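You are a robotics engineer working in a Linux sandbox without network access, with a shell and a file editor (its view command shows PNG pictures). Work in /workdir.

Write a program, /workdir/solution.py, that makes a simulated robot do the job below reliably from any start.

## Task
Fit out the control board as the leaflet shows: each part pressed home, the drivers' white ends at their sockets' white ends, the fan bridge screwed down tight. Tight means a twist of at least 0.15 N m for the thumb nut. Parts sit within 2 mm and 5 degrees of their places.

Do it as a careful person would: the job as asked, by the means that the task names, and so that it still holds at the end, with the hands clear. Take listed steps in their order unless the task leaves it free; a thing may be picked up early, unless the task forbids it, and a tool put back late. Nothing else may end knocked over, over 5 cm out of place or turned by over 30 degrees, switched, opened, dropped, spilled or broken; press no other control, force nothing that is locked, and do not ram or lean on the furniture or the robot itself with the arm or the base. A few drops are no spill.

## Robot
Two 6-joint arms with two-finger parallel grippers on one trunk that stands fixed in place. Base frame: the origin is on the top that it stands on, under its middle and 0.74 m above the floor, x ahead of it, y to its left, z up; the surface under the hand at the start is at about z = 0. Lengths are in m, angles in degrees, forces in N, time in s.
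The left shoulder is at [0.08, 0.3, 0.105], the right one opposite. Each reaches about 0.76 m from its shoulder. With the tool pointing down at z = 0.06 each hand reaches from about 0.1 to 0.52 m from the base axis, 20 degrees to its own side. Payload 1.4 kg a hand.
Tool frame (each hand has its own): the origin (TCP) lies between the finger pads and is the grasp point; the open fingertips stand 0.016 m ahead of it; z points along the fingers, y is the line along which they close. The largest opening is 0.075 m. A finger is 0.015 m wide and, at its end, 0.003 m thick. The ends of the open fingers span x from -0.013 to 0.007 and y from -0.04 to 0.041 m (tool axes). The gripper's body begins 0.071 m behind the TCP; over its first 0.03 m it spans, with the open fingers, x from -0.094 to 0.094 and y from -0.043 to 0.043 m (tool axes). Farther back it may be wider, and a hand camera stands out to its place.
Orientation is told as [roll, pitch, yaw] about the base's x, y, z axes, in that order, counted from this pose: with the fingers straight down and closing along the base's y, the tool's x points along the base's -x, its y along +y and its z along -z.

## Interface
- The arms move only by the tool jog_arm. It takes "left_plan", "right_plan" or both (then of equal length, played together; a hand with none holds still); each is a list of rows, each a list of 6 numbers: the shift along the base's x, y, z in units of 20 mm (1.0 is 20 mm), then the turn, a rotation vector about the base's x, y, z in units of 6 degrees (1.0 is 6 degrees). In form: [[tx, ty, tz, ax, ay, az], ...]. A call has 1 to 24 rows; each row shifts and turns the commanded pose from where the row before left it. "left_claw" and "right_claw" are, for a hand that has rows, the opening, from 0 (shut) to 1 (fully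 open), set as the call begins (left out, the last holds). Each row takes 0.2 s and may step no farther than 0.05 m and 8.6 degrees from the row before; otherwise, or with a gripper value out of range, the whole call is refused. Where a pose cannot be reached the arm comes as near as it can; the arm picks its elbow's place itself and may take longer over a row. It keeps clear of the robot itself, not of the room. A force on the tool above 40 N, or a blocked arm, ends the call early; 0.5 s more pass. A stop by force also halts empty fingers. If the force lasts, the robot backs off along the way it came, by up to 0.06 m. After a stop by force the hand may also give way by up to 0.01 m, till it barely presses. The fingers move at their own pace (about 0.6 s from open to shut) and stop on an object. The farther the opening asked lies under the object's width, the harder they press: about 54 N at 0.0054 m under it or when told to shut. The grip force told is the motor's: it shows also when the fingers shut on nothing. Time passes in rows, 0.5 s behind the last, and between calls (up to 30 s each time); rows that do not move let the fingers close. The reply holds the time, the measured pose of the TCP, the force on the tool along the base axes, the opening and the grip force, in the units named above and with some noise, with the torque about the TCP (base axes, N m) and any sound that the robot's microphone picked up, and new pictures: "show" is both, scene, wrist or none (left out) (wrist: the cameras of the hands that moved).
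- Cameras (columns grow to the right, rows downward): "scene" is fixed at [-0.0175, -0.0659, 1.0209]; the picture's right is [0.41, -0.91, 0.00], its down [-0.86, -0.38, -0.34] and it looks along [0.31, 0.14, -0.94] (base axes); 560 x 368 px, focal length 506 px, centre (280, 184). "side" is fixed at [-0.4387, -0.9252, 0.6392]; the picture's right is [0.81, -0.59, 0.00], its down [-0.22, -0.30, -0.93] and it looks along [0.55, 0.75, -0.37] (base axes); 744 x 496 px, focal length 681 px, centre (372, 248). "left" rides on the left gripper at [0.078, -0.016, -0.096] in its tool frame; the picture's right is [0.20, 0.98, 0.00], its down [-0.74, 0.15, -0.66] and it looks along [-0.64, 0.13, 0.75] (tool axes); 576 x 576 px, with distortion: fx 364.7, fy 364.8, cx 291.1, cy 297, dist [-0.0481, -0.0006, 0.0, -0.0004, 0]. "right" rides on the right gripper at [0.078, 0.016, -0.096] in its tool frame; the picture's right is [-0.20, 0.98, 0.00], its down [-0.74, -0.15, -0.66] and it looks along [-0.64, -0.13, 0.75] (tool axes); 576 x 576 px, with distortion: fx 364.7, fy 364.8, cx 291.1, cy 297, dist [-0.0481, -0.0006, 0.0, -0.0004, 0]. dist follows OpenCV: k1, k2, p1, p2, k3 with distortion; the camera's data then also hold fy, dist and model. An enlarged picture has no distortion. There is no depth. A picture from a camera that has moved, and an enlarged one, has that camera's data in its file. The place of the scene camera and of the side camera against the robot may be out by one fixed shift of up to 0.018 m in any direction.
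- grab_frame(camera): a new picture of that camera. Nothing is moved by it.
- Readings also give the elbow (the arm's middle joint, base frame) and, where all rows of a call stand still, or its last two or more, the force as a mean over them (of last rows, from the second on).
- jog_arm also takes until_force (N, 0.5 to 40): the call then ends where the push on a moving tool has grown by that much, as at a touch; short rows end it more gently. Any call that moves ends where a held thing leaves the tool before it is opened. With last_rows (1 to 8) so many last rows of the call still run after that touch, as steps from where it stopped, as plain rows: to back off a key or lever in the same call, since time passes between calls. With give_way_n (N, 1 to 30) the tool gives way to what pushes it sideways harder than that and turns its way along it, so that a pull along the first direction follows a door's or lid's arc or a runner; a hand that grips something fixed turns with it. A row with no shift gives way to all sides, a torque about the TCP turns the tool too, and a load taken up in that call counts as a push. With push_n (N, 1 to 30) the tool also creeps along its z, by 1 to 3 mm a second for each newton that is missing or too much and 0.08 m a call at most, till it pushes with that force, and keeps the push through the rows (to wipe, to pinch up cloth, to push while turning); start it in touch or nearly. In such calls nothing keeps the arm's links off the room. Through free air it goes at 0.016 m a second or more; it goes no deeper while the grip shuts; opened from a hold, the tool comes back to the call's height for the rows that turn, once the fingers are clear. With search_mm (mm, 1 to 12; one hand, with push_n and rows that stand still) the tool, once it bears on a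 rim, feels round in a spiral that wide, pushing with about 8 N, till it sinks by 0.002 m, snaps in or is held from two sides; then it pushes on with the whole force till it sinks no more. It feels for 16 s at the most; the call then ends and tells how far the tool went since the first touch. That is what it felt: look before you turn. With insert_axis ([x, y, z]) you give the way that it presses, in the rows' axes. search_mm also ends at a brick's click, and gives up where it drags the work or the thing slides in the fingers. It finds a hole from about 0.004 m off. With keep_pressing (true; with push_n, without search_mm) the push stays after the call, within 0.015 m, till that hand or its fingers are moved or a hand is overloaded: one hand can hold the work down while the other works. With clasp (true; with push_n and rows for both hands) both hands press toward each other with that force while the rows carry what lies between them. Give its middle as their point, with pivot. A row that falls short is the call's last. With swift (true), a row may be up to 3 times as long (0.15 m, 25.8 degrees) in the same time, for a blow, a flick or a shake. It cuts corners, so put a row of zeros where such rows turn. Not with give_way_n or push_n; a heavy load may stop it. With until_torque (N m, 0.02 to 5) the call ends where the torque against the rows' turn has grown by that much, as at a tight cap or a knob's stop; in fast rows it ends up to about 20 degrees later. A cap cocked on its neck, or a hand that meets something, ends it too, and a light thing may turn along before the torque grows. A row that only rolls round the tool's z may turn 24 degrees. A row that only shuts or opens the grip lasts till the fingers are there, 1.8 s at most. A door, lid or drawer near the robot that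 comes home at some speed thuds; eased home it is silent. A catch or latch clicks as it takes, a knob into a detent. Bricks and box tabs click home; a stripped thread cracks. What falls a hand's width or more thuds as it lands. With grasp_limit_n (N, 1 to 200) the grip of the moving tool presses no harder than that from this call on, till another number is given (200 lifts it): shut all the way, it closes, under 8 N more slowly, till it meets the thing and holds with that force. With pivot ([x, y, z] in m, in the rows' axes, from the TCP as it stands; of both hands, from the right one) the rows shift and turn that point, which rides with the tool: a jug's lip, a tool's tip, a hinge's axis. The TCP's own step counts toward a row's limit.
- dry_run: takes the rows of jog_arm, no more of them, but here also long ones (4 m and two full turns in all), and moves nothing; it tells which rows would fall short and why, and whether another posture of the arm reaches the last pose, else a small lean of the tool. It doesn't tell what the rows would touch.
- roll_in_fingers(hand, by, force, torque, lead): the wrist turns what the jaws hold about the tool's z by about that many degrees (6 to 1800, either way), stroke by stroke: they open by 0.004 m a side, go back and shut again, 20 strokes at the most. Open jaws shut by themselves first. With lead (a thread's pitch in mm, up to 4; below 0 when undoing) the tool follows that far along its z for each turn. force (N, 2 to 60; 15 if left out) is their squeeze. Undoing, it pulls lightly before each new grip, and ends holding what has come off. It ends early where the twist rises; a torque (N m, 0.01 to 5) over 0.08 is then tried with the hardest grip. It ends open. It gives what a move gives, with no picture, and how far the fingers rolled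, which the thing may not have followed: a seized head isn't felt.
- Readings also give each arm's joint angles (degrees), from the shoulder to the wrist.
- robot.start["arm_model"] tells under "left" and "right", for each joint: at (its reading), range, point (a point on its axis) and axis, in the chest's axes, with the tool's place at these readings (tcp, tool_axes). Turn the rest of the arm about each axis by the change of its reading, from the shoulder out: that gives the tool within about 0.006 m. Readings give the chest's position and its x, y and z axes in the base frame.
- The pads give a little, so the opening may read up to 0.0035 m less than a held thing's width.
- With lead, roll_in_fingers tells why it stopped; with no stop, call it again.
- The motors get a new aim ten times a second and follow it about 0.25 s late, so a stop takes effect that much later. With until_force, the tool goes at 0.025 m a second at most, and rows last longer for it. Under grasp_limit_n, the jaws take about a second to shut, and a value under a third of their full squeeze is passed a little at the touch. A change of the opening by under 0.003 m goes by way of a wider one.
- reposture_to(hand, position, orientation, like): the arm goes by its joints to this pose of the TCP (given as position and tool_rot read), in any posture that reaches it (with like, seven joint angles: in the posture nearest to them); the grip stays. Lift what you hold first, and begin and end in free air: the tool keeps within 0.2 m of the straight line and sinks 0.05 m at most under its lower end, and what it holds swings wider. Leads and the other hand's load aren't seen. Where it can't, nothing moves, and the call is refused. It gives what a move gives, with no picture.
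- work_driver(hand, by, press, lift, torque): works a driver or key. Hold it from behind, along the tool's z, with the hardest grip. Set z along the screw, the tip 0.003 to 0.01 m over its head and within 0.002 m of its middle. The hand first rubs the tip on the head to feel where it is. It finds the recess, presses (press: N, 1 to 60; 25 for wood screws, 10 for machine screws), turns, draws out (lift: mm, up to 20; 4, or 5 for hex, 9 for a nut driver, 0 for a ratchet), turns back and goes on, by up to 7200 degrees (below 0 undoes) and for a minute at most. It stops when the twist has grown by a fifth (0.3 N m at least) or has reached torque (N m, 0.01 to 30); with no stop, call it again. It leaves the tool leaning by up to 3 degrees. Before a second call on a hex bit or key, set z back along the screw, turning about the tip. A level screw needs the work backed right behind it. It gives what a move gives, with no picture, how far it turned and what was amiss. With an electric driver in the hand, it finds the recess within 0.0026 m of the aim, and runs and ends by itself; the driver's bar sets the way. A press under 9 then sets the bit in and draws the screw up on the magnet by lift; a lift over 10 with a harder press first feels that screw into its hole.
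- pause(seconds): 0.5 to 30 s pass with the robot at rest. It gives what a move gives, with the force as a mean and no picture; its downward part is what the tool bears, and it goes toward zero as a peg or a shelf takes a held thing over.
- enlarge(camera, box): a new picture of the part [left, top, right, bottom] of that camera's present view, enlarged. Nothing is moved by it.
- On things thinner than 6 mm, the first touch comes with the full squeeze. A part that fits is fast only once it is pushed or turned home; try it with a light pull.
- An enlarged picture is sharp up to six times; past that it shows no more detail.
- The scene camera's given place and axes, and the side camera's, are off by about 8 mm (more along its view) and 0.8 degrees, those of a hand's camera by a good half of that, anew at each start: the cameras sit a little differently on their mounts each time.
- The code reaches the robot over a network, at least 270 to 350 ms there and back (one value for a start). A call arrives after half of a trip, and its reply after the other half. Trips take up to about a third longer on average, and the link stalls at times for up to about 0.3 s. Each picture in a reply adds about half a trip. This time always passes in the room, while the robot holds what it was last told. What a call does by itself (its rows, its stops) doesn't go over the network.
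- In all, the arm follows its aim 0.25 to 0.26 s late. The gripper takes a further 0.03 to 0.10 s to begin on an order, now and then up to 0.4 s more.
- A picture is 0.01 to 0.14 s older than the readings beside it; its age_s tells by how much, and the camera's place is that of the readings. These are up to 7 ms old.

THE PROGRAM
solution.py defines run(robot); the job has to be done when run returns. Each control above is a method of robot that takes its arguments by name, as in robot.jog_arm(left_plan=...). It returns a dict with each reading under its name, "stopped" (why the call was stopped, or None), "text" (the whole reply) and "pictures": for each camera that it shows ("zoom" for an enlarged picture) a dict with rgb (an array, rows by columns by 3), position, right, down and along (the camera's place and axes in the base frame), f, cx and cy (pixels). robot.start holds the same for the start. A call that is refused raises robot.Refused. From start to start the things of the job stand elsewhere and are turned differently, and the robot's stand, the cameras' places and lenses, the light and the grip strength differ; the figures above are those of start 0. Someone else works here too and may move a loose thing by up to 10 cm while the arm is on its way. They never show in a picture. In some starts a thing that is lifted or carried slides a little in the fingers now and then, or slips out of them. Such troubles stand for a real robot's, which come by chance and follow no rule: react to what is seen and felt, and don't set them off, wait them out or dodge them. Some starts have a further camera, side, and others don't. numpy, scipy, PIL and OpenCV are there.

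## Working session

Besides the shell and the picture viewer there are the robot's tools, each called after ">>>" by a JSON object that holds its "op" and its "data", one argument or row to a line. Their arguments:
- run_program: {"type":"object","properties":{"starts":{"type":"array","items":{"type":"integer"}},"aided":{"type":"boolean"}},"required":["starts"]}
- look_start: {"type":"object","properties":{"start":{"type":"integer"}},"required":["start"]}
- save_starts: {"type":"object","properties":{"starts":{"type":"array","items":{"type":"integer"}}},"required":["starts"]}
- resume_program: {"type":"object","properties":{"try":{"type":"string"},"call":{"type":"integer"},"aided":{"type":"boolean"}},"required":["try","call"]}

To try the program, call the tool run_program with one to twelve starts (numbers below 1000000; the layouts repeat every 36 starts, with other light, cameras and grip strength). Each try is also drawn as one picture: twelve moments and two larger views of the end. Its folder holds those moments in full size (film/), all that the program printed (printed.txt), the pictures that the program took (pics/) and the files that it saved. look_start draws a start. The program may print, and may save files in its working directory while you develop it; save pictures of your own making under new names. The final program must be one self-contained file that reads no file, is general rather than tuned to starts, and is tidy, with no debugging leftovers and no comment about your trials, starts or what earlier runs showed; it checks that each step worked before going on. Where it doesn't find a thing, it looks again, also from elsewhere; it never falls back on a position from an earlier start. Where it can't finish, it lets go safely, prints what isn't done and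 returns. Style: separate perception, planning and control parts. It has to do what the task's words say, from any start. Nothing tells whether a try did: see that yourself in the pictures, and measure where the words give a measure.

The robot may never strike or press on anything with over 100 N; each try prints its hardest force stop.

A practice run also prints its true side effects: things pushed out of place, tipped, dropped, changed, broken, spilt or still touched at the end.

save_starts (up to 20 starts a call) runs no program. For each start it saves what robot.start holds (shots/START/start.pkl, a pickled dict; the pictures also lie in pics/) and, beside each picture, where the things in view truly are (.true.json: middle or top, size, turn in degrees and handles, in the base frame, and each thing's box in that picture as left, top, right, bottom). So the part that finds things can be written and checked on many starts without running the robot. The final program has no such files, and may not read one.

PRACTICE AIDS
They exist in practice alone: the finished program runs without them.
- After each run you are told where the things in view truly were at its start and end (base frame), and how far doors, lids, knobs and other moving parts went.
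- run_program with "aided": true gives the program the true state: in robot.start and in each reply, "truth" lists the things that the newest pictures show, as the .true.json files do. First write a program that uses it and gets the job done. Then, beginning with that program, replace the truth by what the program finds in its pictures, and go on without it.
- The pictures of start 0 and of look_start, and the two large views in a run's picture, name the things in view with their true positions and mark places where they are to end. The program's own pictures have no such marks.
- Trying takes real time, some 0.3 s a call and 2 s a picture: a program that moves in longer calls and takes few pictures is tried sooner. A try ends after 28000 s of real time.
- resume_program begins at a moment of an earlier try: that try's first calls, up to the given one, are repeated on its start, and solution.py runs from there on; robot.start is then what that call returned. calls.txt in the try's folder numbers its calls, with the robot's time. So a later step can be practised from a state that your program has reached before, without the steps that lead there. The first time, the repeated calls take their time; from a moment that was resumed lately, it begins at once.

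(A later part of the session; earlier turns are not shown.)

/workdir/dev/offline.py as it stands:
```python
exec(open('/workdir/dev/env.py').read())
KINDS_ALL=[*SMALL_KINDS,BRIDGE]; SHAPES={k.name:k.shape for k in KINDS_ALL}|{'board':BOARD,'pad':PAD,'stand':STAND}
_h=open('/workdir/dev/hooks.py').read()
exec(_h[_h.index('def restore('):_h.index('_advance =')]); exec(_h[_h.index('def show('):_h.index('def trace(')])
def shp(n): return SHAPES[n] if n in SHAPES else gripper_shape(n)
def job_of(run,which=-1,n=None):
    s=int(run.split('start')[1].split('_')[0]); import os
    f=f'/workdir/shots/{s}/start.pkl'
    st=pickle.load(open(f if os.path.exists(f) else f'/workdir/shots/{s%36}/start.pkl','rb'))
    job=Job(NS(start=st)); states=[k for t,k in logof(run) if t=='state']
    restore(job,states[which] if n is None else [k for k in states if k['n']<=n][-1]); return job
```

```bash
cd /workdir && cat src/45_parts.py src/46_bench.py
```

```text
# ======================================================================================
# Perception: the parts and what else lies about
# ======================================================================================

@dataclass(eq=False)
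class Part:
    """A part as last seen; `covariance` tells how sure its pose is."""
    kind: Kind
    pose: np.ndarray
    covariance: np.ndarray
    home: bool = False
    setbacks: int = 0

    @property
    def middle(self):
        return apply(self.pose, self.kind.shape.centre)

    @property
    def corners(self):
        return apply(self.pose, self.kind.shape.corners)


@dataclass
class Sighting:
    """A part fitted to pictures, the evidence for it, and the least share of its edges that they show."""
    part: Part
    evidence: float
    support: float


def like_poses(kind, where):
    return np.array([where @ pose(rotation=rot(EZ * turn)) for turn in kind.turns])


def offset_from(kind, where, wanted):
    """How a part's pose differs from a wanted one, whichever way round it may be: shift and turn."""
    return min((difference(where, each) for each in like_poses(kind, wanted)), key=lambda step: np.linalg.norm(step[3:]))


def loosened(covariance, shift, turn):
    return covariance + np.linalg.inv(belief(shift, turn))


def rotations_of(kind):
    ups = (EZ,) if kind is BRIDGE else (EZ, -EZ, EX) if kind is NUT else (EZ, -EZ, EX, -EX, EY, -EY)
    span = kind.turns[1] if len(kind.turns) > 1 else 360
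    step = min(15, 260 / kind.shape.reach)
    return [rot(EZ * heading) @ rot_between(up, EZ) for up in ups
            for heading in np.arange(0, span if up[2] else 360, step)]


def track(view, kind, expected, prior, blockers, radius=9.0):
    """Fits a part that is about where it is expected, and searches round there if it fits badly."""
    fit = fit_shape(view, kind.shape, expected, prior, 3.0, blockers)
    if fit.support < 0.65 and radius:
        rotations = [rot(turn) @ expected[:3, :3] for turn in (np.zeros(3), *(10 * np.eye(3)), *(-10 * np.eye(3)))]
        for start in search_shape(view, kind.shape, kind.colour, apply(expected, kind.shape.centre), rotations, radius, blockers):
            other = fit_shape(view, kind.shape, start, prior / 6, 2.5, blockers, expected=expected)
            fit = other if other.evidence > fit.evidence + 10 else fit
    return fit


def fit_in_views(views, kind, start, radius):
    """Fits a part in several views (view, blockers) in turn; in the first it may lie `radius` from its start."""
    where, covariance, evidence, support = start, np.linalg.inv(belief(8, 8)), 0.0, []
    for view, blockers in views:
        fit = track(view, kind, where, np.linalg.inv(covariance), blockers, radius)
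        where, covariance, radius = fit.pose, loosened(np.linalg.inv(fit.information), 1.2, 0.5), 7.0
        evidence += fit.evidence + COLOUR_WEIGHT * colour_evidence(view, kind, where, blockers)
        support.append(fit.support)
    return Sighting(Part(kind, where, covariance), evidence, min(support))


def identify(views, kinds, centre, radius=12.0, guess=None):
    """The parts of these kinds that may lie round a point, the likeliest first."""
    found = [fit_in_views(views, guess.kind, guess.pose, radius)] if guess else []
    for kind, first in itertools.product(kinds, range(len(views))[-2:]):
        ordered = views[first:] + views[:first]
        view, blockers = ordered[0]
        starts = search_shape(view, kind.shape, kind.colour, centre, rotations_of(kind), radius, blockers, keep=6)
        found += [fit_in_views(ordered, kind, start, 0) for start in starts]
    if found:
        best = max(found, key=lambda sighting: sighting.evidence).part
        turned = [rot(axis * turn) for axis in np.eye(3) for turn in (180, -18, 18)] if len(best.kind.rests) > 1 else []
        shape = best.kind.shape
        middle = pose((*shape.corners[shape.corners[:, 2] == shape.corners[:, 2].max(), :2].mean(0), shape.centre[2]))
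        found += [fit_in_views(views, best.kind, best.pose @ middle @ pose(rotation=turn) @ inv(middle), 7) for turn in turned]
    return sorted(found, key=lambda sighting: -sighting.evidence)


def lead_of(sightings):
    """By how much evidence the first sighting beats the best that is turned otherwise."""
    best = sightings[0]
    rivals = [other.evidence for other in sightings
              if np.linalg.norm(offset_from(best.part.kind, other.part.pose, best.part.pose)[3:]) > 30]
    return best.evidence - max(rivals, default=0.0)


def find_in_seat(view, kind, seat, blockers):
    """Fits a part that stands in its place, home or not; if it fits badly, it may be cocked."""
    starts = [shifted(seat, EZ * share * kind.pins) for share in (0, 0.4, 0.8)]
    fits = [fit_shape(view, kind.shape, start, belief((0.5, 0.5, 3), 3), 2.5, blockers) for start in starts]
    if max(fit.support for fit in fits) < 0.7:
        for start, axis in itertools.product(starts[1:], (EX, -EX, EY, -EY)):
            cocked = start @ pose(-EZ * kind.pins, rot(axis * min(14, 180 / kind.shape.reach))) @ pose(EZ * kind.pins)
            fits.append(fit_shape(view, kind.shape, cocked, belief((1, 1, 2), 6), 2.5, blockers))
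    return max(fits, key=lambda fit: fit.evidence)


# ======================================================================================
# Perception: maps of the bench
# ======================================================================================

CELL = 2.0
CELLS = np.stack(np.meshgrid(np.arange(0, 720, CELL), np.arange(-540, 540, CELL), indexing="ij"), -1)
NOWHERE = np.zeros(CELLS.shape[:2], bool)
WORK_AREA = (CELLS[..., 0] > 50) & (CELLS[..., 0] < 590) & (np.abs(CELLS[..., 1]) < 384)


def at_level(height):
    return np.dstack([CELLS, np.full(NOWHERE.shape, float(height))])


def cell_of(points):
    """Row and column of the cells under points."""
    return tuple(np.clip(((points[..., k] - CELLS[0, 0, k]) / CELL + 0.5).astype(int), 0, NOWHERE.shape[k] - 1) for k in (0, 1))


def distance_to(mask):
    return np.minimum(cv2.distanceTransform(np.uint8(~mask), cv2.DIST_L2, 5), 1000) * CELL


def grown(mask, by):
    return distance_to(mask) <= by if by > 0 else distance_to(~mask) > -by


def hull_of(points):
    corners = cv2.convexHull(np.int32((points[:, :2] - CELLS[0, 0])[:, ::-1] / CELL + 0.5))
    return cv2.fillConvexPoly(np.zeros(NOWHERE.shape, np.uint8), corners, 1) > 0


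def regions_of(mask, least):
    """The connected regions of a mask that are larger than so many mm2."""
    _, labels, stats, _ = cv2.connectedComponentsWithStats(np.uint8(mask), connectivity=4)
    return [labels == k for k in np.flatnonzero(stats[:, cv2.CC_STAT_AREA] * CELL ** 2 > least) if k]


def union(masks):
    return np.any([NOWHERE, *masks], axis=0)


def clear_pixels(view, blockers):
    """A mask, a sixth of the picture's size, of where the view isn't blocked."""
    grid = np.stack(np.meshgrid(*(np.arange(0, size, 6.0) for size in view.size)), -1)
    clear = ~view.hidden(grid.reshape(-1, 2), np.inf, blockers).reshape(grid.shape[:2])
    return cv2.erode(np.uint8(clear), np.ones((3, 3)), borderValue=0) > 0


def in_sight(view, clear, points):
    """Which points show in a view with these clear pixels, and not too slantwise."""
    columns, rows = np.moveaxis(np.clip(view.pixels(points) / 6 + 0.5, 0, len(clear) - 1).astype(int), -1, 0)
    return clear[rows, columns] & (unit(view.camera[:3, 3] - points)[..., 2] > 0.62)


class Chart:
    """A wide view redrawn as a map: what it shows, where the bench is bare, and where leaflets stand."""

    def __init__(self, view, blockers):
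        self.view, self.blockers, self.clear = view, blockers, clear_pixels(view, blockers)
        self.shown = in_sight(view, self.clear, at_level(0))
        self.image = image = self.level(0)
        brightness, saturation = image.mean(2), np.ptp(image, axis=2) / (image.max(2) + 1)
        slope = np.sqrt(sum(np.sum(cv2.Sobel(image, cv2.CV_32F, a, 1 - a) ** 2, axis=2) for a in (0, 1)) / 3) / 8
        smooth = self.shown & (slope < 0.035 * brightness + 0.5)
        self.ground = np.percentile(np.r_[brightness[smooth & (saturation < 0.25)], 100], 35)
        dull = (saturation < 0.58) & (brightness > 0.55 * self.ground) & (brightness < 1.4 * self.ground)
        self.pale = self.shown & (brightness > 1.35 * self.ground) & (saturation < 0.3)
        paper = grown(grown(self.pale & (CELLS[..., 0] > 430), 3), -3)
        self.paper = union(hull_of(CELLS[region]) for region in regions_of(grown(grown(paper, -3), 3), 3000))
        self.bare = union(regions_of(smooth & dull & ~self.paper, 800))

    def level(self, height):
        return sample(self.view.blurred(1.0), self.view.pixels(at_level(height)))

    def shadow(self, corners, height):
        """The cells at this height in whose direction the view shows a thing with these corners."""
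        eye = self.view.camera[:3, 3]
        return hull_of(eye + (corners - eye) * (height - eye[2]) / np.minimum(corners[:, 2:] - eye[2], -20))

    def marks(self, kind):
        """How much each cell looks like this kind of part, and the height at which the cells are taken."""
        if kind.colour is None:
            height = kind.shape.hi[:, 2].max()
            grey = self.level(height).mean(2)
            rings = [cv2.warpAffine(grey, np.c_[np.eye(2), offset / CELL], grey.shape[::-1]) for offset in circle(0, 0, 14, 12)]
            ring = np.min(rings, axis=0)
            return np.clip(1 - grey / (ring + 1), 0, 1) * (ring > 1.2 * self.ground), height
        image = self.level(10)
        behind = cv2.medianBlur(np.uint8(image), 25).astype(np.float32)
        apart = np.linalg.norm(image - behind, axis=2) > 0.25 * np.linalg.norm(behind, axis=2)
        return likeness(image, kind.colour) * apart, 10

    def seeds(self, kind, known):
        """Points where such a part may lie, the likeliest first, away from known things (their corners)."""
        marks, height = self.marks(kind)
        visible = in_sight(self.view, self.clear, at_level(height))
        marked = (marks > 0.3) & visible & ~self.paper & ~grown(union(self.shadow(corners, height) for corners in known), 3)
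        usable, seeds = grown(visible, -10) & WORK_AREA, []
        for region in regions_of(grown(marked, 2), 0):
            middle, worth = CELLS[region].mean(0), np.sum(marks[region]) * CELL ** 2
            if np.ptp(CELLS[region], axis=0).max() < 62 and usable[cell_of(middle)] and worth > (35 if kind.colour else 4):
                seeds.append((worth, self.view.on_level(self.view.pixels(np.r_[middle, height]), 10)))
        return [point for _, point in sorted(seeds, key=lambda seed: -seed[0])[:6]]


def top_view(shape, material, heading):
    """A pattern to match a shape by from above: positive on this material, negative round the shape."""
    span = np.arange(-int(shape.reach / 4 + 3), int(shape.reach / 4 + 4)) * 4.0
    grid = np.stack(np.meshgrid(span, span, indexing="ij"), -1)
    face, _ = shape.cast(pose((0, 0, 1e4), rot(EX * 180)) @ pose(rotation=rot(EZ * heading)), grid.reshape(-1, 2) * (1e-4, -1e-4))
    face = face.reshape(grid.shape[:2])
    inside = (face >= 0) & (shape.face_materials[face] == MATERIAL_INDEX[material])
    other = (cv2.dilate(np.uint8(face >= 0), np.ones((5, 5))) > 0) & ~inside
    return np.float32(inside / inside.sum() - other / other.sum())


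@lru_cache(maxsize=None)
def top_views(shape, material):
    return [(heading, top_view(shape, material, heading)) for heading in range(0, 180, 4)]


def find_flat(charts, shape, material):
    """Fits a large flat thing where the charts together show its colour; None if they don't."""
    alike = [chart.pale & ~chart.paper if material == "metal" else likeness(chart.image, material) * chart.shown for chart in charts]
    layer = np.float32(np.sum(alike, axis=0) / np.maximum(np.sum([chart.shown for chart in charts], axis=0), 1))[::2, ::2]
    options = []
    for heading, pattern in top_views(shape, material):
        scores = cv2.filter2D(layer, -1, pattern, borderType=cv2.BORDER_CONSTANT) * WORK_AREA[::2, ::2]
        options.append((scores.max(), heading, CELLS[::2, ::2][np.unravel_index(scores.argmax(), scores.shape)]))
    score, heading, middle = max(options, key=lambda option: option[0])
    if score < 0.45:
        return None
    starts = [pose((*middle, 0), rot(EZ * (heading + turn))) for turn in (0, 180)]
    footprint = hull_of(apply(starts[0], shape.corners))
    chart = max(charts, key=lambda each: np.sum(each.shown & footprint))
    if np.sum(chart.shown & footprint) < 0.7 * footprint.sum():
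        return None
    fits = [fit_shape(chart.view, shape, start, belief((8, 8, 1), (0.4, 0.4, 5)), 8, chart.blockers) for start in starts]
    best = max(fits, key=lambda fit: fit.evidence)
    return best if best.support > 0.45 else None


class Terrain:
    """What may stand on the bench besides the known things: low clutter, and leaflets that lean back."""
    HEIGHT, LEAN = 42.0, np.radians(21)

    def __init__(self):
        self.free, self.shown, self.paper = NOWHERE, NOWHERE, NOWHERE
        self.update()

    def update(self):
        clutter = grown(grown(~self.free, -5), 4)
        tall = clutter & (self.paper | ~self.shown & (CELLS[..., 0] > 470))
        self.to_clutter, self.to_tall = (distance_to(mask) - distance_to(~mask) for mask in (clutter, grown(grown(tall, -8), 8)))

    def take(self, charts, known):
        """Takes in charts, and the corners of the things that are known."""
        explained = union(chart.shadow(corners, 0) & chart.shown for chart in charts for corners in known)
        explained |= union(hull_of(corners) for corners in known)
        self.free = union([self.free, grown(explained, 8), *(chart.bare for chart in charts)])
        self.shown = union([self.shown, *(chart.shown for chart in charts)])
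        self.paper = union([self.paper, *(chart.paper for chart in charts)])
        self.update()

    def gaps(self, points):
        beside, above = self.to_clutter[cell_of(points)], points[..., 2] - self.HEIGHT
        low = np.hypot(np.maximum(beside, 0), np.maximum(above, 0)) + np.minimum(np.maximum(beside, above), 0)
        return np.minimum(low, self.to_tall[cell_of(points - EX * points[..., 2:] * np.tan(self.LEAN))] * np.cos(self.LEAN))


class Bench:
    """All that is known of the bench: the board, the other fixtures by their shapes, the parts and the terrain."""

    def __init__(self):
        self.fixtures, self.parts, self.terrain, self.last_seen = {}, [], Terrain(), {}

    @property
    def board(self):
        return self.fixtures[BOARD]

    def missing(self, kind):
        return sum(each is kind for step in STEPS for _, each, _ in step) - sum(part.kind is kind for part in self.parts)

    def loose(self, kind=None):
        return [part for part in self.parts if not part.home and kind in (None, part.kind)]

    def add(self, part):
        """Takes in a part; if that makes one too many, it is the nearest of its kind, which has been moved."""
        if not self.missing(part.kind):
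            if not self.loose(part.kind):
                return
            self.parts.remove(min(self.loose(part.kind), key=lambda other: np.linalg.norm(other.middle - part.middle)))
        self.parts.append(part)

    def boxes(self, without=()):
        boxes = [box for shape, where in self.fixtures.items() for box in solid_boxes(shape, where)]
        for part in self.parts:
            if part not in without:
                boxes += (solid_boxes if part.kind is BRIDGE else bounding_boxes)(part.kind.shape, part.pose)
        return boxes

    def blockers(self, near, without=()):
        """The shapes that may hide something near a point."""
        things = [(part.kind.shape, part.pose) for part in self.parts if part not in without] + list(self.fixtures.items())
        return [(shape, where) for shape, where in things
                if shape not in without and np.linalg.norm(apply(where, shape.centre) - near) < shape.reach + 60]

    def outlines(self):
        """The corners of each thing."""
        return [part.corners for part in self.parts] + [apply(where, shape.corners) for shape, where in self.fixtures.items()]

    def level_under(self, point):
        """The height of the table, or of the fixture's broad face that lies under a point."""
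        levels = [0.0]
        for shape, where in self.fixtures.items():
            under = (np.abs(apply(inv(where), point) - (shape.lo + shape.hi) / 2) < (shape.hi - shape.lo) / 2)[:, :2].all(1)
            levels += list(shape.hi[under & ((shape.hi - shape.lo)[:, 0] > 100), 2] - shape.lo[:, 2].min())
        return max(levels)

    def ground(self, part):
        """Sets a part's height so that it rests on what is under it, if it nearly does."""
        lowest = part.corners[part.corners[:, 2].argmin()]
        drop = lowest[2] - self.level_under(lowest)
        if abs(drop) < 3.0:
            part.pose = shifted(part.pose, -EZ * drop)
```

```bash
cd /workdir && cat src/70_eyes.py; cat dev/calls.py
```

```text
# ======================================================================================
# Looking: taking the hands' cameras to where they see what is needed
# ======================================================================================

class Eyes:
    """Keeps the knowledge of the arms and of the bench up to date."""

    def __init__(self, trunk):
        self.trunk, self.bench = trunk, trunk.bench
        self.calibration = Calibration([arm.model for arm in trunk.arms])

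    # The arms and the board

    def calibrate(self):
        for arm in self.trunk.arms:
            view = arm.view()
            view.camera = arm.model.mount
            fit = fit_gripper(view, round(arm.gap))
            if fit.support > 0.3:
                self.calibration.add_mount(arm.model, fit)
        for arm in self.trunk.arms:
            seen, tried = 0, []
            while seen < 9 and len(tried) < 18:
                with suppress(Setback):
                    seen += self.sight_board(arm, seen, tried)
            if seen < 5:
                raise Setback("the board was not found")

    def sight_board(self, arm, seen, tried):
        """Looks at the board from where that teaches most; tells whether it was seen."""
        calibration, model = self.calibration, arm.model
        tried.append(arm.q + 360)
        ahead = pose((350, 70 * (0, 0, 1, -1)[len(tried) % 4], BOARD_HEIGHT))
        expected = ahead if calibration.board is None else calibration.board
        distances = (340,) if seen == 0 else (260, 340) if seen < 3 else (190, 260, 340)
        tools, sights = arm.reach.viewpoints(expected[:3, 3], distances, self.trunk.boxes(arm), 40 if seen < 3 else 20)
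        options = [(q, sight) for q, sight in zip(model.rough_joints(tools), sights) if np.abs(q - tried).max(1).min() > 15]

        def worth(option):
            q, sight = option
            far = np.abs(q - arm.q).max()
            if seen == 0:
                return -200 * sight[2] - 0.2 * far
            return np.linalg.slogdet(calibration.doubt(model, q))[1] - (far / (25 * seen + 10)) ** 2

        if not options:
            return False
        tried[-1] = max(options[::len(options) // 250 + 1], key=worth)[0]
        self.trunk.travel(arm, tried[-1])
        doubt = 99 if calibration.board is None else 2.5 * np.sqrt(np.trace(calibration.doubt(model, arm.q)[:3, :3]))
        view = arm.view(expected[:3, 3], 115 + 1.5 * doubt)
        guesses = [expected] * (calibration.board is not None) + board_by_colour(view, expected[:3, 3])
        fit = find_board(view, guesses, doubt, arm.blockers())
        if fit:
            calibration.add_board(model, arm.q, arm.play, view.camera, fit)
            self.bench.fixtures[BOARD] = calibration.board
        return fit is not None

    # The whole bench

    def survey(self, near=None, kinds=(*SMALL_KINDS, BRIDGE)):
        """Looks over the bench, round a point first if one is given, till no part of these kinds is missing."""
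        visited = []
        for sweep in range(3):
            interest = np.float32(WORK_AREA)
            if near is not None:
                interest *= 0.03 + np.exp(-0.5 * np.sum((CELLS - near[:2]) ** 2, axis=2) / 80 ** 2)
            charts = []
            for _ in range(14):
                with suppress(Setback):
                    arm = self.look_from_afar(interest, visited)
                    charts.append(Chart(arm.view(), self.robot_blockers(arm)))
                    interest[grown(charts[-1].shown, -14)] = 0
                    self.find_large_things(charts)
                    self.find_small_parts(arm, charts[-1], thorough=near is not None or sweep > 0)
                    self.bench.terrain.take(charts, self.bench.outlines())
                unseen = np.sum((interest > 0) & ~self.bench.terrain.paper) / WORK_AREA.sum()
                if not any(map(self.bench.missing, kinds)) and (near is not None or sweep or unseen < 0.1):
                    return
                if unseen < 0.015:
                    break

    def robot_blockers(self, arm):
        boxes = [box for each in self.trunk.arms for box in each.reach.limb_boxes(each.q, 32)[:1]] + self.trunk.body[:2]
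        return arm.blockers() + box_blockers(boxes)

    def look_from_afar(self, interest, visited):
        """Takes a camera to where it sees most of what is of interest, not from where it has been."""
        busy = [arm for arm in self.trunk.arms if not self.trunk.is_parked(arm)][-1:] or self.trunk.arms[:1]
        dense = cv2.GaussianBlur(interest[::5, ::5], (0, 0), 6, borderType=cv2.BORDER_CONSTANT)
        dense *= np.where(CELLS[::5, ::5, 1] * busy[0].reach.side > -30, 1.0, 0.2) * (interest[::5, ::5] > 0)
        target = np.r_[CELLS[::5, ::5][np.unravel_index(dense.argmax(), dense.shape)], 0]
        wanted = interest[::10, ::10] > 0
        points, weights = at_level(0)[::10, ::10][wanted], interest[::10, ::10][wanted]
        interest[grown(hull_of(target[None]), 20)] = 0
        arm = self.trunk.nearest(target)[0]
        tools, _ = arm.reach.viewpoints(np.minimum(target, (470, 999, 0)), (220, 250, 285, 320), self.trunk.boxes(arm), 14)
        if not len(tools):
            raise Setback("no place to look from")
        tools = tools[::len(tools) // 300 + 1]
        lens = {**arm.lens, "f": 0.93 * arm.lens["f"]}
        view = View(lens, arm.model.mount)
        clear, worth = clear_pixels(view, [(gripper_shape(FULL_OPENING), np.eye(4))]), []
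        clear = cv2.erode(np.uint8(clear), np.ones((5, 5)), borderValue=0) > 0
        joints = arm.model.rough_joints(tools)
        for tool, q in zip(tools, joints):
            view.camera = tool @ arm.model.mount
            again = sum(np.linalg.norm(view.camera[:3, 3] - eye) < 60 for eye in visited)
            worth.append((weights @ in_sight(view, clear, points) + 1e-3) / (1 + again) / (1 + np.abs(q - arm.q).max() / 400))
        visited.append((tools[np.argmax(worth)] @ arm.model.mount)[:3, 3])
        self.trunk.travel(arm, joints[np.argmax(worth)], FULL_OPENING)
        return arm

    def find_large_things(self, charts):
        for shape, material in ((PAD, "pink"), (STAND, "metal")):
            if shape not in self.bench.fixtures and (fit := find_flat(charts, shape, material)):
                self.bench.fixtures[shape] = pose((*fit.pose[:2, 3], 0), rot(EZ * heading_of(fit.pose)))
        if self.bench.missing(BRIDGE) and (fit := find_flat(charts, BRIDGE.shape, BRIDGE.colour)):
            self.bench.add(Part(BRIDGE, fit.pose, np.linalg.inv(fit.information)))

    def find_small_parts(self, arm, chart, thorough):
        """Takes an enlarged picture of each spot in a chart that may be a missing part."""
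        bench, tried = self.bench, []
        for kind in SMALL_KINDS:
            alike = [BOARD] if kind is PLUG and not thorough else [s for s in BOARD.solids if s.material in ("green", "brass")]
            while bench.missing(kind):
                known = [part.corners for part in bench.parts] + [apply(bench.board, each.corners) for each in alike]
                seeds = [seed for seed in chart.seeds(kind, known) if all(np.linalg.norm(seed - other) > 7 for other in tried)]
                if not seeds:
                    break
                tried.append(seeds[0])
                spot = chart.view.on_level(chart.view.pixels(seeds[0]), seeds[0][2] + bench.level_under(seeds[0]) / 2)
                view = arm.view(spot, 36)
                middle = sample(view.rgb, view.pixels(spot + np.mgrid[-9:10, -9:10, :1].T[0]))
                kinds = [k for k in SMALL_KINDS if k is kind or kind.colour and k.colour and likeness(middle, k.colour).mean() > 0.08]
                sightings = identify([(view, arm.blockers() + bench.blockers(spot))], kinds, spot)
                sightings = [each for each in sightings if all(np.linalg.norm(each.part.middle - p.middle) > 9 for p in bench.parts)]
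                if sightings and sightings[0].support > 0.55 and sightings[0].evidence > 38:
                    bench.ground(sightings[0].part)
                    bench.add(sightings[0].part)

    # One part

    def close_views(self, part):
        """Enlarged views (view, blockers) of a part from near by, each from another side."""
        centre, size = part.middle, part.kind.shape.reach
        for arm in self.trunk.nearest(centre):
            boxes = self.trunk.boxes(arm, [part]) + [box_between(pose(centre * (1, 1, 0)), (-size, -size, 0), (size, size, centre[2] + 20))]
            tools, sights = arm.reach.viewpoints(centre, (170, 200, 235, 280) if size < 40 else (220, 260, 300), boxes, 12)
            joints = arm.model.rough_joints(tools)
            cost = (np.degrees(np.arccos(-sights[:, 2])) / 12 - 2.7) ** 2 + np.linalg.norm(tools[:, :3, 3] - centre, axis=1) / 70
            for _ in range(min(len(tools), 4)):
                k = np.argmin(cost + np.abs(joints - arm.q).max(1) / 40)
                cost = cost + 12 * np.maximum(sights @ sights[k] - 0.55, 0)
                with suppress(Setback):
                    self.trunk.travel(arm, joints[k], FULL_OPENING)
                    self.anchor(arm, centre)
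                    yield arm.view(centre, size + 16), arm.blockers() + self.bench.blockers(centre, [part])

    def inspect(self, part):
        """Makes sure of a loose part's pose; if it is gone, it is forgotten and looked for."""
        views, best = [], None
        for sight in itertools.islice(self.close_views(part), 4):
            views.append(sight)
            if len(part.kind.rests) > 1:
                sightings = identify(views, [part.kind], part.middle, guess=part)
            else:
                sightings = [fit_in_views(views[::-1], part.kind, part.pose, 14)]
            best = sightings[0] if sightings[0].support > 0.5 else None
            if best is None:
                views = []
                if sightings[0].support < 0.25:
                    break
                continue
            shift, turn = np.linalg.norm(offset_from(part.kind, best.part.pose, part.pose).reshape(2, 3), axis=1)
            if lead_of(sightings) > 30 and (len(views) > 1 or shift < 8 and turn < 10 and best.support > 0.65):
                break
        if best is None:
            self.lose(part, part.middle)
            raise Setback(f"the {part.kind.name} is not where it was")
        part.pose, part.covariance = best.part.pose, best.part.covariance
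        self.bench.ground(part)
        self.bench.terrain.take([], [part.corners])

    def lose(self, part, near):
        self.bench.parts = [other for other in self.bench.parts if other is not part]
        self.bench.last_seen[part.kind] = near

    def refit(self, arm, part):
        """Brings a part's pose up to date from where the arm stands; tells whether it was seen."""
        self.anchor(arm, part.middle)
        view = arm.view(part.middle, part.kind.shape.reach + 12)
        prior = np.linalg.inv(loosened(part.covariance, 1.2, 0.7))
        fit = track(view, part.kind, part.pose, prior, arm.blockers() + self.bench.blockers(part.middle, [part]))
        if fit.support > 0.5:
            part.pose, part.covariance = fit.pose, np.linalg.inv(fit.information)
        return fit.support > 0.5

    def measure_load(self, arm, view=None):
        """Finds how the load sits in the fingers; tells whether it was seen."""
        kind, fresh = arm.load.kind, view is None
        view = copy(arm.view(apply(arm.carried, kind.shape.centre), kind.shape.reach + 8) if fresh else view)
        view.camera, hand = arm.model.mount, [(gripper_shape(round(arm.gap)), np.eye(4))]
        loose = belief((1.5, 2, 1.2), (1.5, 4, 3))
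        fit = track(view, kind, arm.held, loose, hand, 6)
        if not fresh and np.all(np.abs(difference(fit.pose, arm.held)) < (0.8, 0.5, 0.8, 1.5, 2.5, 1.5)):
            fit = fit_shape(view, kind.shape, fit.pose, belief((0.5, 0.2, 0.5), (0.5, 1.5, 0.5)), 1.0, hand, expected=arm.held)
        if fit.support > 0.4:
            arm.held = fit.pose
        return fit.support > 0.4

    def register(self, arm, point, radius):
        """Trims the arm's pose by a view of the board, or the bridge on it, and measures any load; gives the view."""
        view = arm.view(point, radius)
        if arm.load and not (self.measure_load(arm, view) or self.measure_load(arm)):
            raise Setback(f"the {arm.load.kind.name} can't be made out in the fingers")
        bridges = [(BRIDGE.shape, part.pose) for part in self.bench.parts if part.home and part.kind is BRIDGE]
        for shape, where in [(BOARD, self.bench.board), *bridges]:
            blockers = arm.blockers() + self.bench.blockers(point, [arm.load, shape])
            fit = fit_shape(view, shape, where, belief(1.5, 0.3), 3.0, blockers)
            if fit.support < 0.6:
                fit = max(fit, fit_shape(view, shape, where, belief(3, 0.5), 7.0, blockers), key=lambda each: each.evidence)
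            if fit.support > 0.45 and fit.points > 40:
                arm.trim = where @ inv(fit.pose) @ arm.trim
                view.camera = arm.tool @ arm.model.mount
                return view
        raise Setback("the board can't be made out")

    def anchor(self, arm, point):
        """At a point near the board, trims the arm's pose by the board if that is in sight."""
        local = apply(inv(self.bench.board), point)
        if np.all(np.abs(local[:2]) < (135, 100)):
            with suppress(Setback):
                self.register(arm, apply(self.bench.board, np.clip(local, (-80, -45, 0), (80, 50, 0))), 60)

    def check_seat(self, arm, part, seat):
        """Sees how a part sits in its place: its offset (shift, turn), or None if it isn't there."""
        kind = part.kind
        view = self.register(arm, seat[:3, 3], kind.shape.reach + 25)
        blockers = arm.blockers() + self.bench.blockers(seat[:3, 3], [part])
        fit = find_in_seat(view, kind, seat, blockers)
        if fit.support < 0.5:
            return None
        part.pose, part.covariance = fit.pose, np.linalg.inv(fit.information)
        return offset_from(kind, fit.pose, seat)
exec(open('/workdir/dev/offline.py').read())
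run,side,a,b=sys.argv[1],sys.argv[2],int(sys.argv[3]),int(sys.argv[4])
for t,k in logof(run):
    if t=='call' and a<=k['n']<=b:
        r=k['reply']; rows=k['args'].get(side+'_plan')
        if side+'_position' in r: print(k['n'],k['name'][:3],len(rows or []),np.round(np.sum(rows,0)[:3]*20,1) if rows else '',np.round(np.array(r[side+'_position'])*1000,1),r[side+'_tool_rot'],r[side+'_contact_force'],r[side+'_finger_gap'],'STOP' if r['stopped'] else '')
```

```bash
cd /workdir && python3 dev/calls.py 019_start54 left 344 358; echo; python3 dev/calls.py 019_start54 right 372 385; echo; python3 dev/calls.py 019_start68 right 183 210; cat src/20_models.py | sed -n 1,184p
```

```text
346 jog 4 [  0.   -0.4 -11. ] [348.1  72.8  44.9] [-0.6, -32.9, -48.7] [-0.5, 1.4, -0.6] 0.0259 
347 jog 8 [  0.1  -0.7 -13.5] [347.9  72.2  32.2] [-0.4, -33.2, -48.9] [1.9, 0.5, 1.1] 0.0259 
348 jog 2 [-0.9  0.8 -5.7] [347.7  72.2  31.1] [-0.3, -32.9, -48.9] [-0.8, 1.2, 1.8] 0.0259 
349 jog 3 [ 0.6 -0.5  3.2] [347.6  72.2  30.8] [-0.4, -32.9, -48.9] [0.1, 0.3, 0.4] 0.0129 
350 jog 11 [-0.5 28.4 -0.5] [349.3  77.3  29.9] [-2.8, -36.2, -50.3] [2.0, -9.0, 0.1] 0.0129 
351 jog 11 [ 1.6  2.1 -0.9] [349.3  79.8  29.2] [-4.9, -39.2, -52.4] [3.3, -11.2, -0.1] 0.0129 
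352 jog 10 [ 0.1  0.9 -0.6] [348.6  81.5  28.9] [-6.4, -42.4, -55.3] [4.3, -10.4, -0.6] 0.0129 
353 jog 7 [ -0.4 -22.1  31.8] [346.2  80.3  30.9] [-4.5, -40.6, -58.1] [3.2, -8.5, -14.2] 0.0129 
354 jog 3 [ -2.3  -1.2 -30. ] [345.6  80.3  29.8] [-4.1, -40.4, -58.8] [-1.4, 0.6, -0.2] 0.0129 
355 jog 3 [-0.6  0.  -1.1] [345.6  80.3  29.8] [-4.1, -40.4, -59.0] [-2.0, -0.4, 0.4] 0.0189 
356 jog 7 [-0.1  0.  28.5] [345.   80.6  57.8] [-4.0, -40.5, -59.1] [0.8, -1.3, -0.1] 0.0189 
357 jog 3 [-0.5  0.2 -0.5] [345.   80.6  57.8] [-4.0, -40.5, -59.1] [0.8, -0.8, 0.0] 0.0189 
358 jog 7 [-0. -0. 32.] [345.   81.   89.3] [-4.0, -40.4, -59.1] [0.5, 0.4, 1.4] 0.0189 

372 jog 4 [-0.2  0.   0.6] [352.6  61.6  33.8] [4.3, -20.7, 119.7] [-0.5, -0.3, -0.2] 0.0263 
373 jog 2 [-0.6 -1.  -7.8] [352.6  61.6  33.4] [4.4, -20.6, 119.7] [-3.5, -3.8, -0.4] 0.0263 
374 jog 2 [-0.1 -0.2 -0.9] [352.7  61.3  33.3] [4.4, -20.6, 119.7] [-0.6, 0.9, 0.7] 0.0263 
375 jog 2 [-0.1 -0.1 -0.9] [352.3  61.6  33.1] [4.4, -20.6, 119.8] [-0.9, -0.6, 1.1] 0.0263 
376 jog 2 [-0.1 -0.1 -0.8] [352.1  61.4  31.7] [4.7, -20.5, 119.7] [-3.9, -5.2, 0.7] 0.0263 
377 jog 3 [0.5 1.  6.9] [351.4  61.3  32. ] [4.8, -20.6, 119.7] [-1.1, -0.9, -0.3] 0.0129 
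378 jog 14 [-0.1 21.9  0.6] [350.5  64.4  33.9] [7.7, -17.5, 118.3] [-8.7, -12.1, -0.4] 0.0129 
379 jog 14 [-1.   1.3  1.6] [350.4  65.9  34.6] [9.3, -14.9, 117.1] [2.6, 0.1, 2.6] 0.0129 
380 jog 9 [-0.1  0.8  0.1] [350.9  66.9  34.8] [9.2, -14.0, 116.3] [-3.3, -8.5, 0.5] 0.0129 
381 jog 9 [  5.2 -12.2  -0. ] [351.6  66.5  34.9] [8.8, -14.0, 116.3] [-5.8, -7.1, -1.0] 0.0129 
383 jog 24 [  23.7 -145.5   20.4] [353.   57.4  30.8] [5.6, -22.7, 74.1] [-8.3, -6.0, 0.4] 0.0129 STOP
384 jog 3 [-0.1  0.   1.2] [352.5  57.4  30.5] [5.1, -22.1, 74.3] [-4.6, -2.4, 0.0] 0.0129 
385 jog 7 [-0.6  0.  31.6] [353.2  57.   31.9] [5.3, -19.5, 74.2] [-0.3, 2.1, -8.2] 0.0129 

184 jog 5 [  0.4   1.5 -12.2] [347.8  60.2  50.4] [-1.2, -3.6, 145.9] [3.4, 3.7, 0.4] 0.0308 
185 jog 8 [  1.3  -0.7 -14.8] [350.7  60.1  37.3] [-1.7, -3.6, 145.7] [1.4, 2.5, 0.9] 0.0308 
186 jog 4 [0.1 0.1 0.4] [350.   60.1  37.2] [-1.6, -3.9, 145.6] [2.3, 3.4, 1.7] 0.0308 
187 jog 3 [-0.5 -0.7 -8.2] [349.7  58.5  34.1] [-1.2, -3.9, 145.6] [-2.8, -2.0, -0.1] 0.0308 
188 jog 3 [ 0.4 -0.5  5.1] [350.7  59.6  34.6] [-1.6, -3.9, 145.6] [1.5, 2.1, 0.7] 0.0187 
189 jog 20 [ 1.  37.2  1.1] [348.9  65.   33.4] [4.4, -1.6, 142.9] [-6.7, -13.7, -1.2] 0.0187 
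190 jog 17 [-1.7  2.7 -0.9] [349.4  64.5  33.7] [5.5, -0.1, 138.1] [3.5, 3.5, 3.8] 0.0187 STOP
191 jog 3 [0.3 0.3 1.5] [349.1  64.   33.6] [5.6, -0.1, 138.2] [-5.6, -8.7, -0.6] 0.0187 
192 jog 10 [26.2 39.5 31. ] [350.3  65.3  33.7] [5.0, 0.0, 135.7] [2.7, 5.1, 3.5] 0.0187 STOP
193 jog 3 [0.3 0.3 1.5] [350.4  64.4  33.6] [5.2, 0.0, 136.0] [-5.2, -6.9, 0.2] 0.0187 
194 jog 10 [28.  41.  31.2] [351.9  65.7  33.8] [4.5, 0.0, 133.6] [3.2, 6.7, 3.5] 0.0183 STOP
195 rep 0  [352.4  66.2  33.6] [4.4, -0.1, 133.7] [3.1, 4.8, 2.1] 0.0183 
196 jog 14 [-181.6   56.3   24.6] [350.6  67.6  34.1] [4.3, 0.5, 134.2] [4.8, 6.6, 1.7] 0.0183 STOP
197 jog 3 [0.3 0.3 1.5] [350.5  67.   34. ] [4.5, 0.5, 134.2] [-3.0, -5.6, -2.3] 0.0183 
198 jog 11 [29.3 44.1 31.7] [352.5  69.2  34.6] [3.4, 0.0, 129.4] [6.1, 9.5, 4.4] 0.0183 STOP
199 jog 3 [0.3 0.2 1.5] [352.   68.4  34.2] [3.9, 0.0, 131.1] [-4.0, -6.2, -2.2] 0.0183 
200 jog 11 [ 1.   1.5 -0.7] [353.1  69.9  34.4] [3.1, 0.0, 129.4] [6.1, 10.8, 4.1] 0.0183 STOP
201 rep 0  [353.5  68.9  33.8] [3.3, -0.1, 129.6] [-2.8, -4.5, -1.4] 0.0183 
202 jog 24 [-182.4   -0.1   57.3] [345.   67.8  36.3] [-11.5, -11.2, 80.0] [-1.9, -8.0, -3.3] 0.0203 STOP
203 jog 3 [0.3 0.3 1.5] [344.8  67.6  36.4] [-11.1, -11.3, 79.7] [-0.9, -4.9, -1.4] 0.0203 
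204 jog 7 [-0.2 -0.4 32.1] [344.3  66.5  39. ] [-8.4, -10.0, 78.8] [-1.2, -7.3, -14.5] 0.0199 
205 jog 3 [ -0.5  -1.  -29.4] [344.6  67.4  37.3] [-8.1, -10.3, 78.6] [0.4, -2.3, -2.3] 0.0199 
206 jog 3 [ 0.3  0.9 -1.7] [342.   66.4  37.3] [-7.8, -9.8, 78.6] [1.5, -0.8, -1.4] 0.0257 
207 jog 7 [-2.6 -1.1 31. ] [337.6  64.9  72.1] [-7.0, -9.6, 78.6] [-1.5, -2.0, -1.3] 0.0257 
208 jog 3 [-4.5 -1.5  3.8] [333.4  63.2  72.8] [-6.5, -8.8, 78.6] [-1.1, -3.0, -1.5] 0.0257 
209 jog 8 [-4.2 -1.8 32.6] [328.2  62.  110.3] [-5.7, -8.5, 78.6] [-3.9, -8.2, -3.8] 0.0257 
210 rep 0  [328.7  61.7 110.4] [-5.8, -8.5, 78.5] [0.2, 0.2, -0.6] 0.0257 


# ======================================================================================
# Models of the things
# ======================================================================================
# A part's frame has its origin in the plane on which it sits when home, z up, -y to the front.
# The board's frame has its origin on the printed face, x to the right and y to the back.

MATERIALS = {  # colour, rank of brightness
    "ground": ((100, 103, 110), 2), "black": ((45, 45, 47), 1), "slot": ((12, 12, 12), -1),
    "white": ((225, 225, 218), 4), "metal": ((185, 187, 190), 3), "brass": ((170, 130, 45), 2),
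    "blue": ((30, 75, 175), 2), "gold": ((200, 135, 30), 2), "sky": ((40, 125, 205), 2),
    "red": ((210, 35, 35), 2), "yellow": ((230, 170, 25), 3), "green": ((60, 150, 75), 3),
    "orange": ((230, 110, 30), 3), "pcb": ((25, 105, 55), 2), "tan": ((200, 150, 90), 3),
    "pink": ((232, 150, 165), 3),
}
MATERIAL_INDEX = {name: i for i, name in enumerate(MATERIALS)}
HUES = unit(np.array([colour for colour, _ in MATERIALS.values()], float))
SHADE_RANK = np.array([rank for _, rank in MATERIALS.values()])

BOARD_HEIGHT = 15.6
DRIVER_X, PLUG_X, FUSE_X, RELAY_X, POST_X = (-45, -15, 15, 45), (-68, -36), (-3, 30), 66, (-76, 76)
BACK_ROW, FRONT_ROW = 30, -28
POST_TOP, STUD_TOP, PLATE = 31, 43, 4


def blade(middle, width, length, bevel=1.0):
    half = width / 2
    side = [(half, 0), (half, bevel - length), (half - 0.8 * bevel, -length)]
    return [(middle + u, v) for u, v in side] + [(middle - u, v) for u, v in side[::-1]]


def lettering(lines, level, width):
    """Strokes of print along polylines."""
    strokes = []
    for line in lines:
        for a, b in zip(np.array(line[:-1]), np.array(line[1:])):
            aside = unit(b - a)[::-1] * [width / 2, -width / 2]
            strokes.append(marking([a - aside, b - aside, b + aside, a + aside], 2, level, 1, "black", fine=True))
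    return strokes


def driver_solids(colour):
    solids = [block(0, 0, 15.2, 20.4, 0, 2.45, "black"), block(0, 0, 15.2, 20.4, 2.45, 4.05, colour),
              block(0, -8.05, 15.2, 4.3, 4.05, 9, "white", radius=0.3), block(0, 2.3, 14, 14.6, 4.05, 7, colour)]
    solids += [block((k - 2.5) * 2.55, 2.3, 1.25, 14.6, 7, 17, colour, fine=0 < k < 5) for k in range(6)]
    return solids + [block(x, (k - 3.5) * 2.54, 0.75, 0.75, -6, 0, "brass", fine=0 < k < 7)
                     for x in (-6.35, 6.35) for k in range(8)]


def plug_solids():
    solids = [block(0, 0, 17.1, 11.9, 0, 15, "green", radius=0.5)]
    solids += [Solid(blade(x, width, 7.9), 1, -3.45, 3.45, "green") for x, width in ((-3.66, 6.5), (4.38, 4.5))]
    for x in (-3.8, 3.8):
        solids += [marking(rectangle(x, 1, 4.55, 5.1), 2, 15, 1, "black"),
                   Solid(circle(x, 9.05, 4.3), 1, -5.95, -6.45, "metal"),
                   marking(rectangle(x, 9.05, 4.1, 0.8), 1, -6.45, -1, "black", fine=True)]
    return solids


def relay_solids():
    two = np.array([(-4.55, 2.4), (-4.1, 3.0), (-3.3, 3.0), (-2.85, 2.3), (-4.6, 0.25), (-2.45, 0.25)])
    nought = circle(-1.0, -2.65, 2.0, 8, 22.5) * [0.92, 1.5] + [-0.1, 1.32]
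    text = [two + [0, 1.05], two + [0, -4.3], np.r_[nought, nought[:1]],
            [(-0.4, 1.05), (-0.4, 4.3), (-2.0, 1.95), (0.35, 1.95)], [(2.1, 4.35), (3.35, 1.1), (4.6, 4.35)],
            [(2.1, -4.3), (3.35, -1.0), (4.6, -4.3)], [(2.6, -3.2), (4.1, -3.2)]]
    return ([block(0, 0, 22.6, 15.2, 0, 25.1, "yellow", radius=0.9)] + lettering(text, 25.2, 0.6)
            + [Solid(blade(0, 6.4, 9, 1.2), 0, x - 0.4, x + 0.4, "metal") for x in (-8, 2.4, 7.4)])


def fuse_solids(colour):
    solids = [block(0, 0, 18.55, 4.2, 0, 10.3, colour, radius=0.4), block(0, 0, 19.1, 4.9, 10.3, 12.4, colour, radius=0.4)]
    return solids + [Solid(blade(x, 5.3, 6.5), 1, -0.35, 0.35, "metal") for x in (-4.65, 4.65)]


def nut_solids():
    return [Solid(circle(0, 0, 11.6, 24), 2, 0, 10.4, "metal"), Solid(circle(0, 0, 22.9, 32), 2, 10.4, 21.2, "metal"),
            marking(circle(0, 0, 21.1, 32), 2, 22, 1, "white"), marking(circle(0, 0, 5.9), 2, 22.03, 1, "black")]


def bridge_solids():
    solids = [block(0, 0, 172, 44.2, 0, PLATE + 0.2, "orange", radius=0.5)]
    for side in (-1, 1):
        x = 24 * side
        solids += [marking(circle(76 * side, 0, 6.6), 2, PLATE + 0.2, 1, "black"), block(x, 0, 39.7, 39.7, PLATE, 14, "black"),
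                   marking(circle(x, 0, 17.1, 24), 2, 14, 1, "white")]
        solids += [marking(circle(x + a, b, 4.5, 12), 2, 14.3, 1, "metal", fine=True) for a in (-16, 16) for b in (-16, 16)]
    return solids


def board_solids():
    def socket(x, y, width, depth, height, material, holes, inside="slot"):
        return [block(x, y, width, depth, 0, height, material)] + [
            marking(rectangle(x + at, y, *size), 2, height, 1, inside, fine=True) for at, *size in holes]

    solids = [block(0, 3, 180, 114.6, -1.6, 0, "pcb"), block(0, 3, 196, 124, -BOARD_HEIGHT, 6 - BOARD_HEIGHT, "pcb", radius=2)]
    for x in DRIVER_X:
        solids += socket(x, BACK_ROW, 18.9, 24, 8.5, "black", [(-6.35, 3.1, 20.85), (6.35, 3.1, 20.85)])
        solids += [block(x, BACK_ROW - 13.27, 18.9, 2.55, 0, 8.45, "white"), Solid(circle(x, 54, 6.35), 2, 0, 7.5, "metal", radius=0.4)]
    for x in PLUG_X:
        solids += socket(x, FRONT_ROW, 18.9, 12.9, 10, "green", [(-3.66, 8.6, 9.1), (4.44, 6.6, 9.1)], "pcb")
    for x in FUSE_X:
        solids += socket(x, FRONT_ROW, 21.3, 7.3, 10, "black", [(-4.65, 7.7, 3.3), (4.65, 7.7, 3.3)])
    solids += socket(RELAY_X, FRONT_ROW, 24.1, 16.9, 11, "black", [(x, 3.3, 8.9) for x in (-8, 2.4, 7.4)])
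    for x in POST_X:
        solids += [Solid(circle(x, BACK_ROW, 10, 6, 30), 2, 0, POST_TOP, "brass"),
                   Solid(circle(x, BACK_ROW, 5.05), 2, POST_TOP, STUD_TOP - 1.1, "metal"),
                   marking(circle(x, BACK_ROW, 3.1), 2, STUD_TOP, 1, "white"), marking(circle(np.sign(x) * 94.1, 3, 6), 2, -8, 1, "metal")]
        solids += [marking(circle(np.sign(x) * 85, y, 5), 2, 1.6, 1, "metal") for y in (-49, 55)]
    for first, count in ((-80, 11), (32, 9)):
        for k, y in itertools.product(range(count), (0, -9)):
            solids += [block(first + 6 * k, y, 3.4, 1.7, 0, 0.63, "metal", fine=True),
                       marking(rectangle(first + 6 * k, y, 2.14, 1.7), 2, 0.63, 1, "tan" if y and k % 2 == 0 else "black", fine=True)]
    return solids + [block(0, -3, 14, 14, 0, 1.3, "black"), block(0, -3, 17, 12.2, 0, 0.6, "metal"),
                     block(0, -3, 12.2, 17, 0, 0.6, "metal"), block(18.1, -3, 10.3, 4, 0, 2.9, "metal", radius=1)]


def stand_solids():
    solids = [block(0, 0, 140, 96, 0, 5, "metal", radius=1)]
    for x, y, width, depth, top in ((-46, 24, 27, 16.5, 16), (0, 24, 24.3, 10.3, 13.5), (46, 24, 24.3, 10.3, 13.5),
                                    (-26, -24, 23, 16.5, 15), (26, -24, 23, 16.5, 15)):
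        solids += [block(x, y, width, depth, 5, top, "metal"), marking(rectangle(x, y, width - 8, depth - 8), 2, top, 1, "black")]
    return solids


@dataclass(eq=False)
class Kind:
    """A sort of part.

    Each of its `holds` is a pair of faces for the fingers: the heading of the line across them, their
    distance apart, their length, and their lower and upper edges. `pins` is how far the part goes into
    its place, `turns` are the turns about z that leave it the same, `rests` the axes that may point
    up when it is set down, and `leans` the angles from straight above at which it may be gripped.
    `leeway` tells how closely it has to be lined up with its place: shift, tilt and turn.
    """
    name: str
    shape: Shape
    colour: str
    holds: tuple
    pins: float
    turns: tuple = (0,)
    rests: tuple = (EZ, EX, -EX, EY, -EY)
    leans: range = range(-180, 180, 5)
    leeway: tuple = (0.3, 1.6, 1.2)


BLUE_DRIVER, GOLD_DRIVER = (Kind(f"{colour} driver", Shape(driver_solids(colour)), colour,
                                 ((0, 15.2, 19, 0, 14), (90, 20.4, 15, 0, 9)), 6) for colour in ("blue", "gold"))
BLUE_FUSE, RED_FUSE = (Kind(f"{name} fuse", Shape(fuse_solids(colour)), colour, ((0, 19.1, 4.6, 0, 12.4), (90, 4.9, 18, 0, 12.4)),
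                            6.5, (0, 180), (EY, -EY)) for name, colour in (("blue", "sky"), ("red", "red")))
RELAY = Kind("relay", Shape(relay_solids()), "yellow", ((0, 22.6, 14, 0, 25), (90, 15.2, 21, 0, 25)), 9)
PLUG = Kind("plug", Shape(plug_solids()), "green", ((0, 17.1, 11.5, 0, 15), (90, 12.4, 16, 0, 15)), 7.9)
BRIDGE = Kind("fan bridge", Shape(bridge_solids()), "orange", ((90, 44.2, 30, 0, 6),), STUD_TOP - POST_TOP,
              (0, 180), (EZ,), range(-30, 31, 5), (0.55, 0.8, 0.35))
NUT = Kind("thumb nut", Shape(nut_solids(), 0.72), None, ((90, 22.8, 4, 10.5, 21.5),), STUD_TOP - POST_TOP - PLATE,
           tuple(range(0, 360, 15)), (EZ, EX, -EX), range(-180, 180, 10), (0.3, 1.6, 9))
SMALL_KINDS = (BLUE_DRIVER, GOLD_DRIVER, RELAY, PLUG, BLUE_FUSE, RED_FUSE, NUT)
BOARD, STAND, PAD = Shape(board_solids()), Shape(stand_solids()), Shape([block(0, 0, 124, 96, 0, 5, "pink", radius=1)])

# The leaflet's steps in their order: what goes where on the board.
STEPS = (
    [(f"driver {name}", kind, (x, BACK_ROW, 8.5)) for name, kind, x in
     zip(("X", "Y", "Z", "FEED"), 3 * [BLUE_DRIVER] + [GOLD_DRIVER], DRIVER_X)],
    [("15 A fuse", BLUE_FUSE, (FUSE_X[0], FRONT_ROW, 10)), ("10 A fuse", RED_FUSE, (FUSE_X[1], FRONT_ROW, 10))],
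    [("relay", RELAY, (RELAY_X, FRONT_ROW, 11))] + [(f"{name} plug", PLUG, (x, FRONT_ROW, 10)) for name, x in zip(("BED", "HEAD"), PLUG_X)],
    [("fan bridge", BRIDGE, (0, BACK_ROW, POST_TOP))],
    [(f"{name} nut", NUT, (x, BACK_ROW, POST_TOP + PLATE)) for name, x in zip(("left", "right"), POST_X)],
)

# Sections of a finger in the tool's frame: z, back and front x, inner and outer y beyond half the opening.
FINGER = np.array([(16, -6.1, 4.5, 0, 1.8), (14.5, -6.3, 6.2, 0, 2.65), (3.15, -16.9, 5.7, 0.1, 5.06),
                   (-10.7, -28.8, 5.8, 0.75, 7.44), (-27, -44.1, 7.4, 1.8, 12.2), (-47, -76, 7.3, 3.0, 20.5),
                   (-52, -94, 7.3, 3.2, 21.8), (-69, -94, 7.3, 3.2, 21.8)])
FULL_OPENING = 75.0


@lru_cache(maxsize=None)
def gripper_shape(opening):
    solids = [block(-44, 0, 100, 90, -90, -69, "black")]
    for side in (-1, 1):
        sections = [[(x, side * (opening / 2 + y)) for x, y in ((back, inner), (front, inner), (front, outer), (back, outer))]
                    for _, back, front, inner, outer in FINGER]
        solids += [Solid(sections[i], 2, FINGER[i, 0], FINGER[i + 1, 0], "black", ending=sections[i + 1]) for i in range(len(FINGER) - 1)]
    return Shape(solids)
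```

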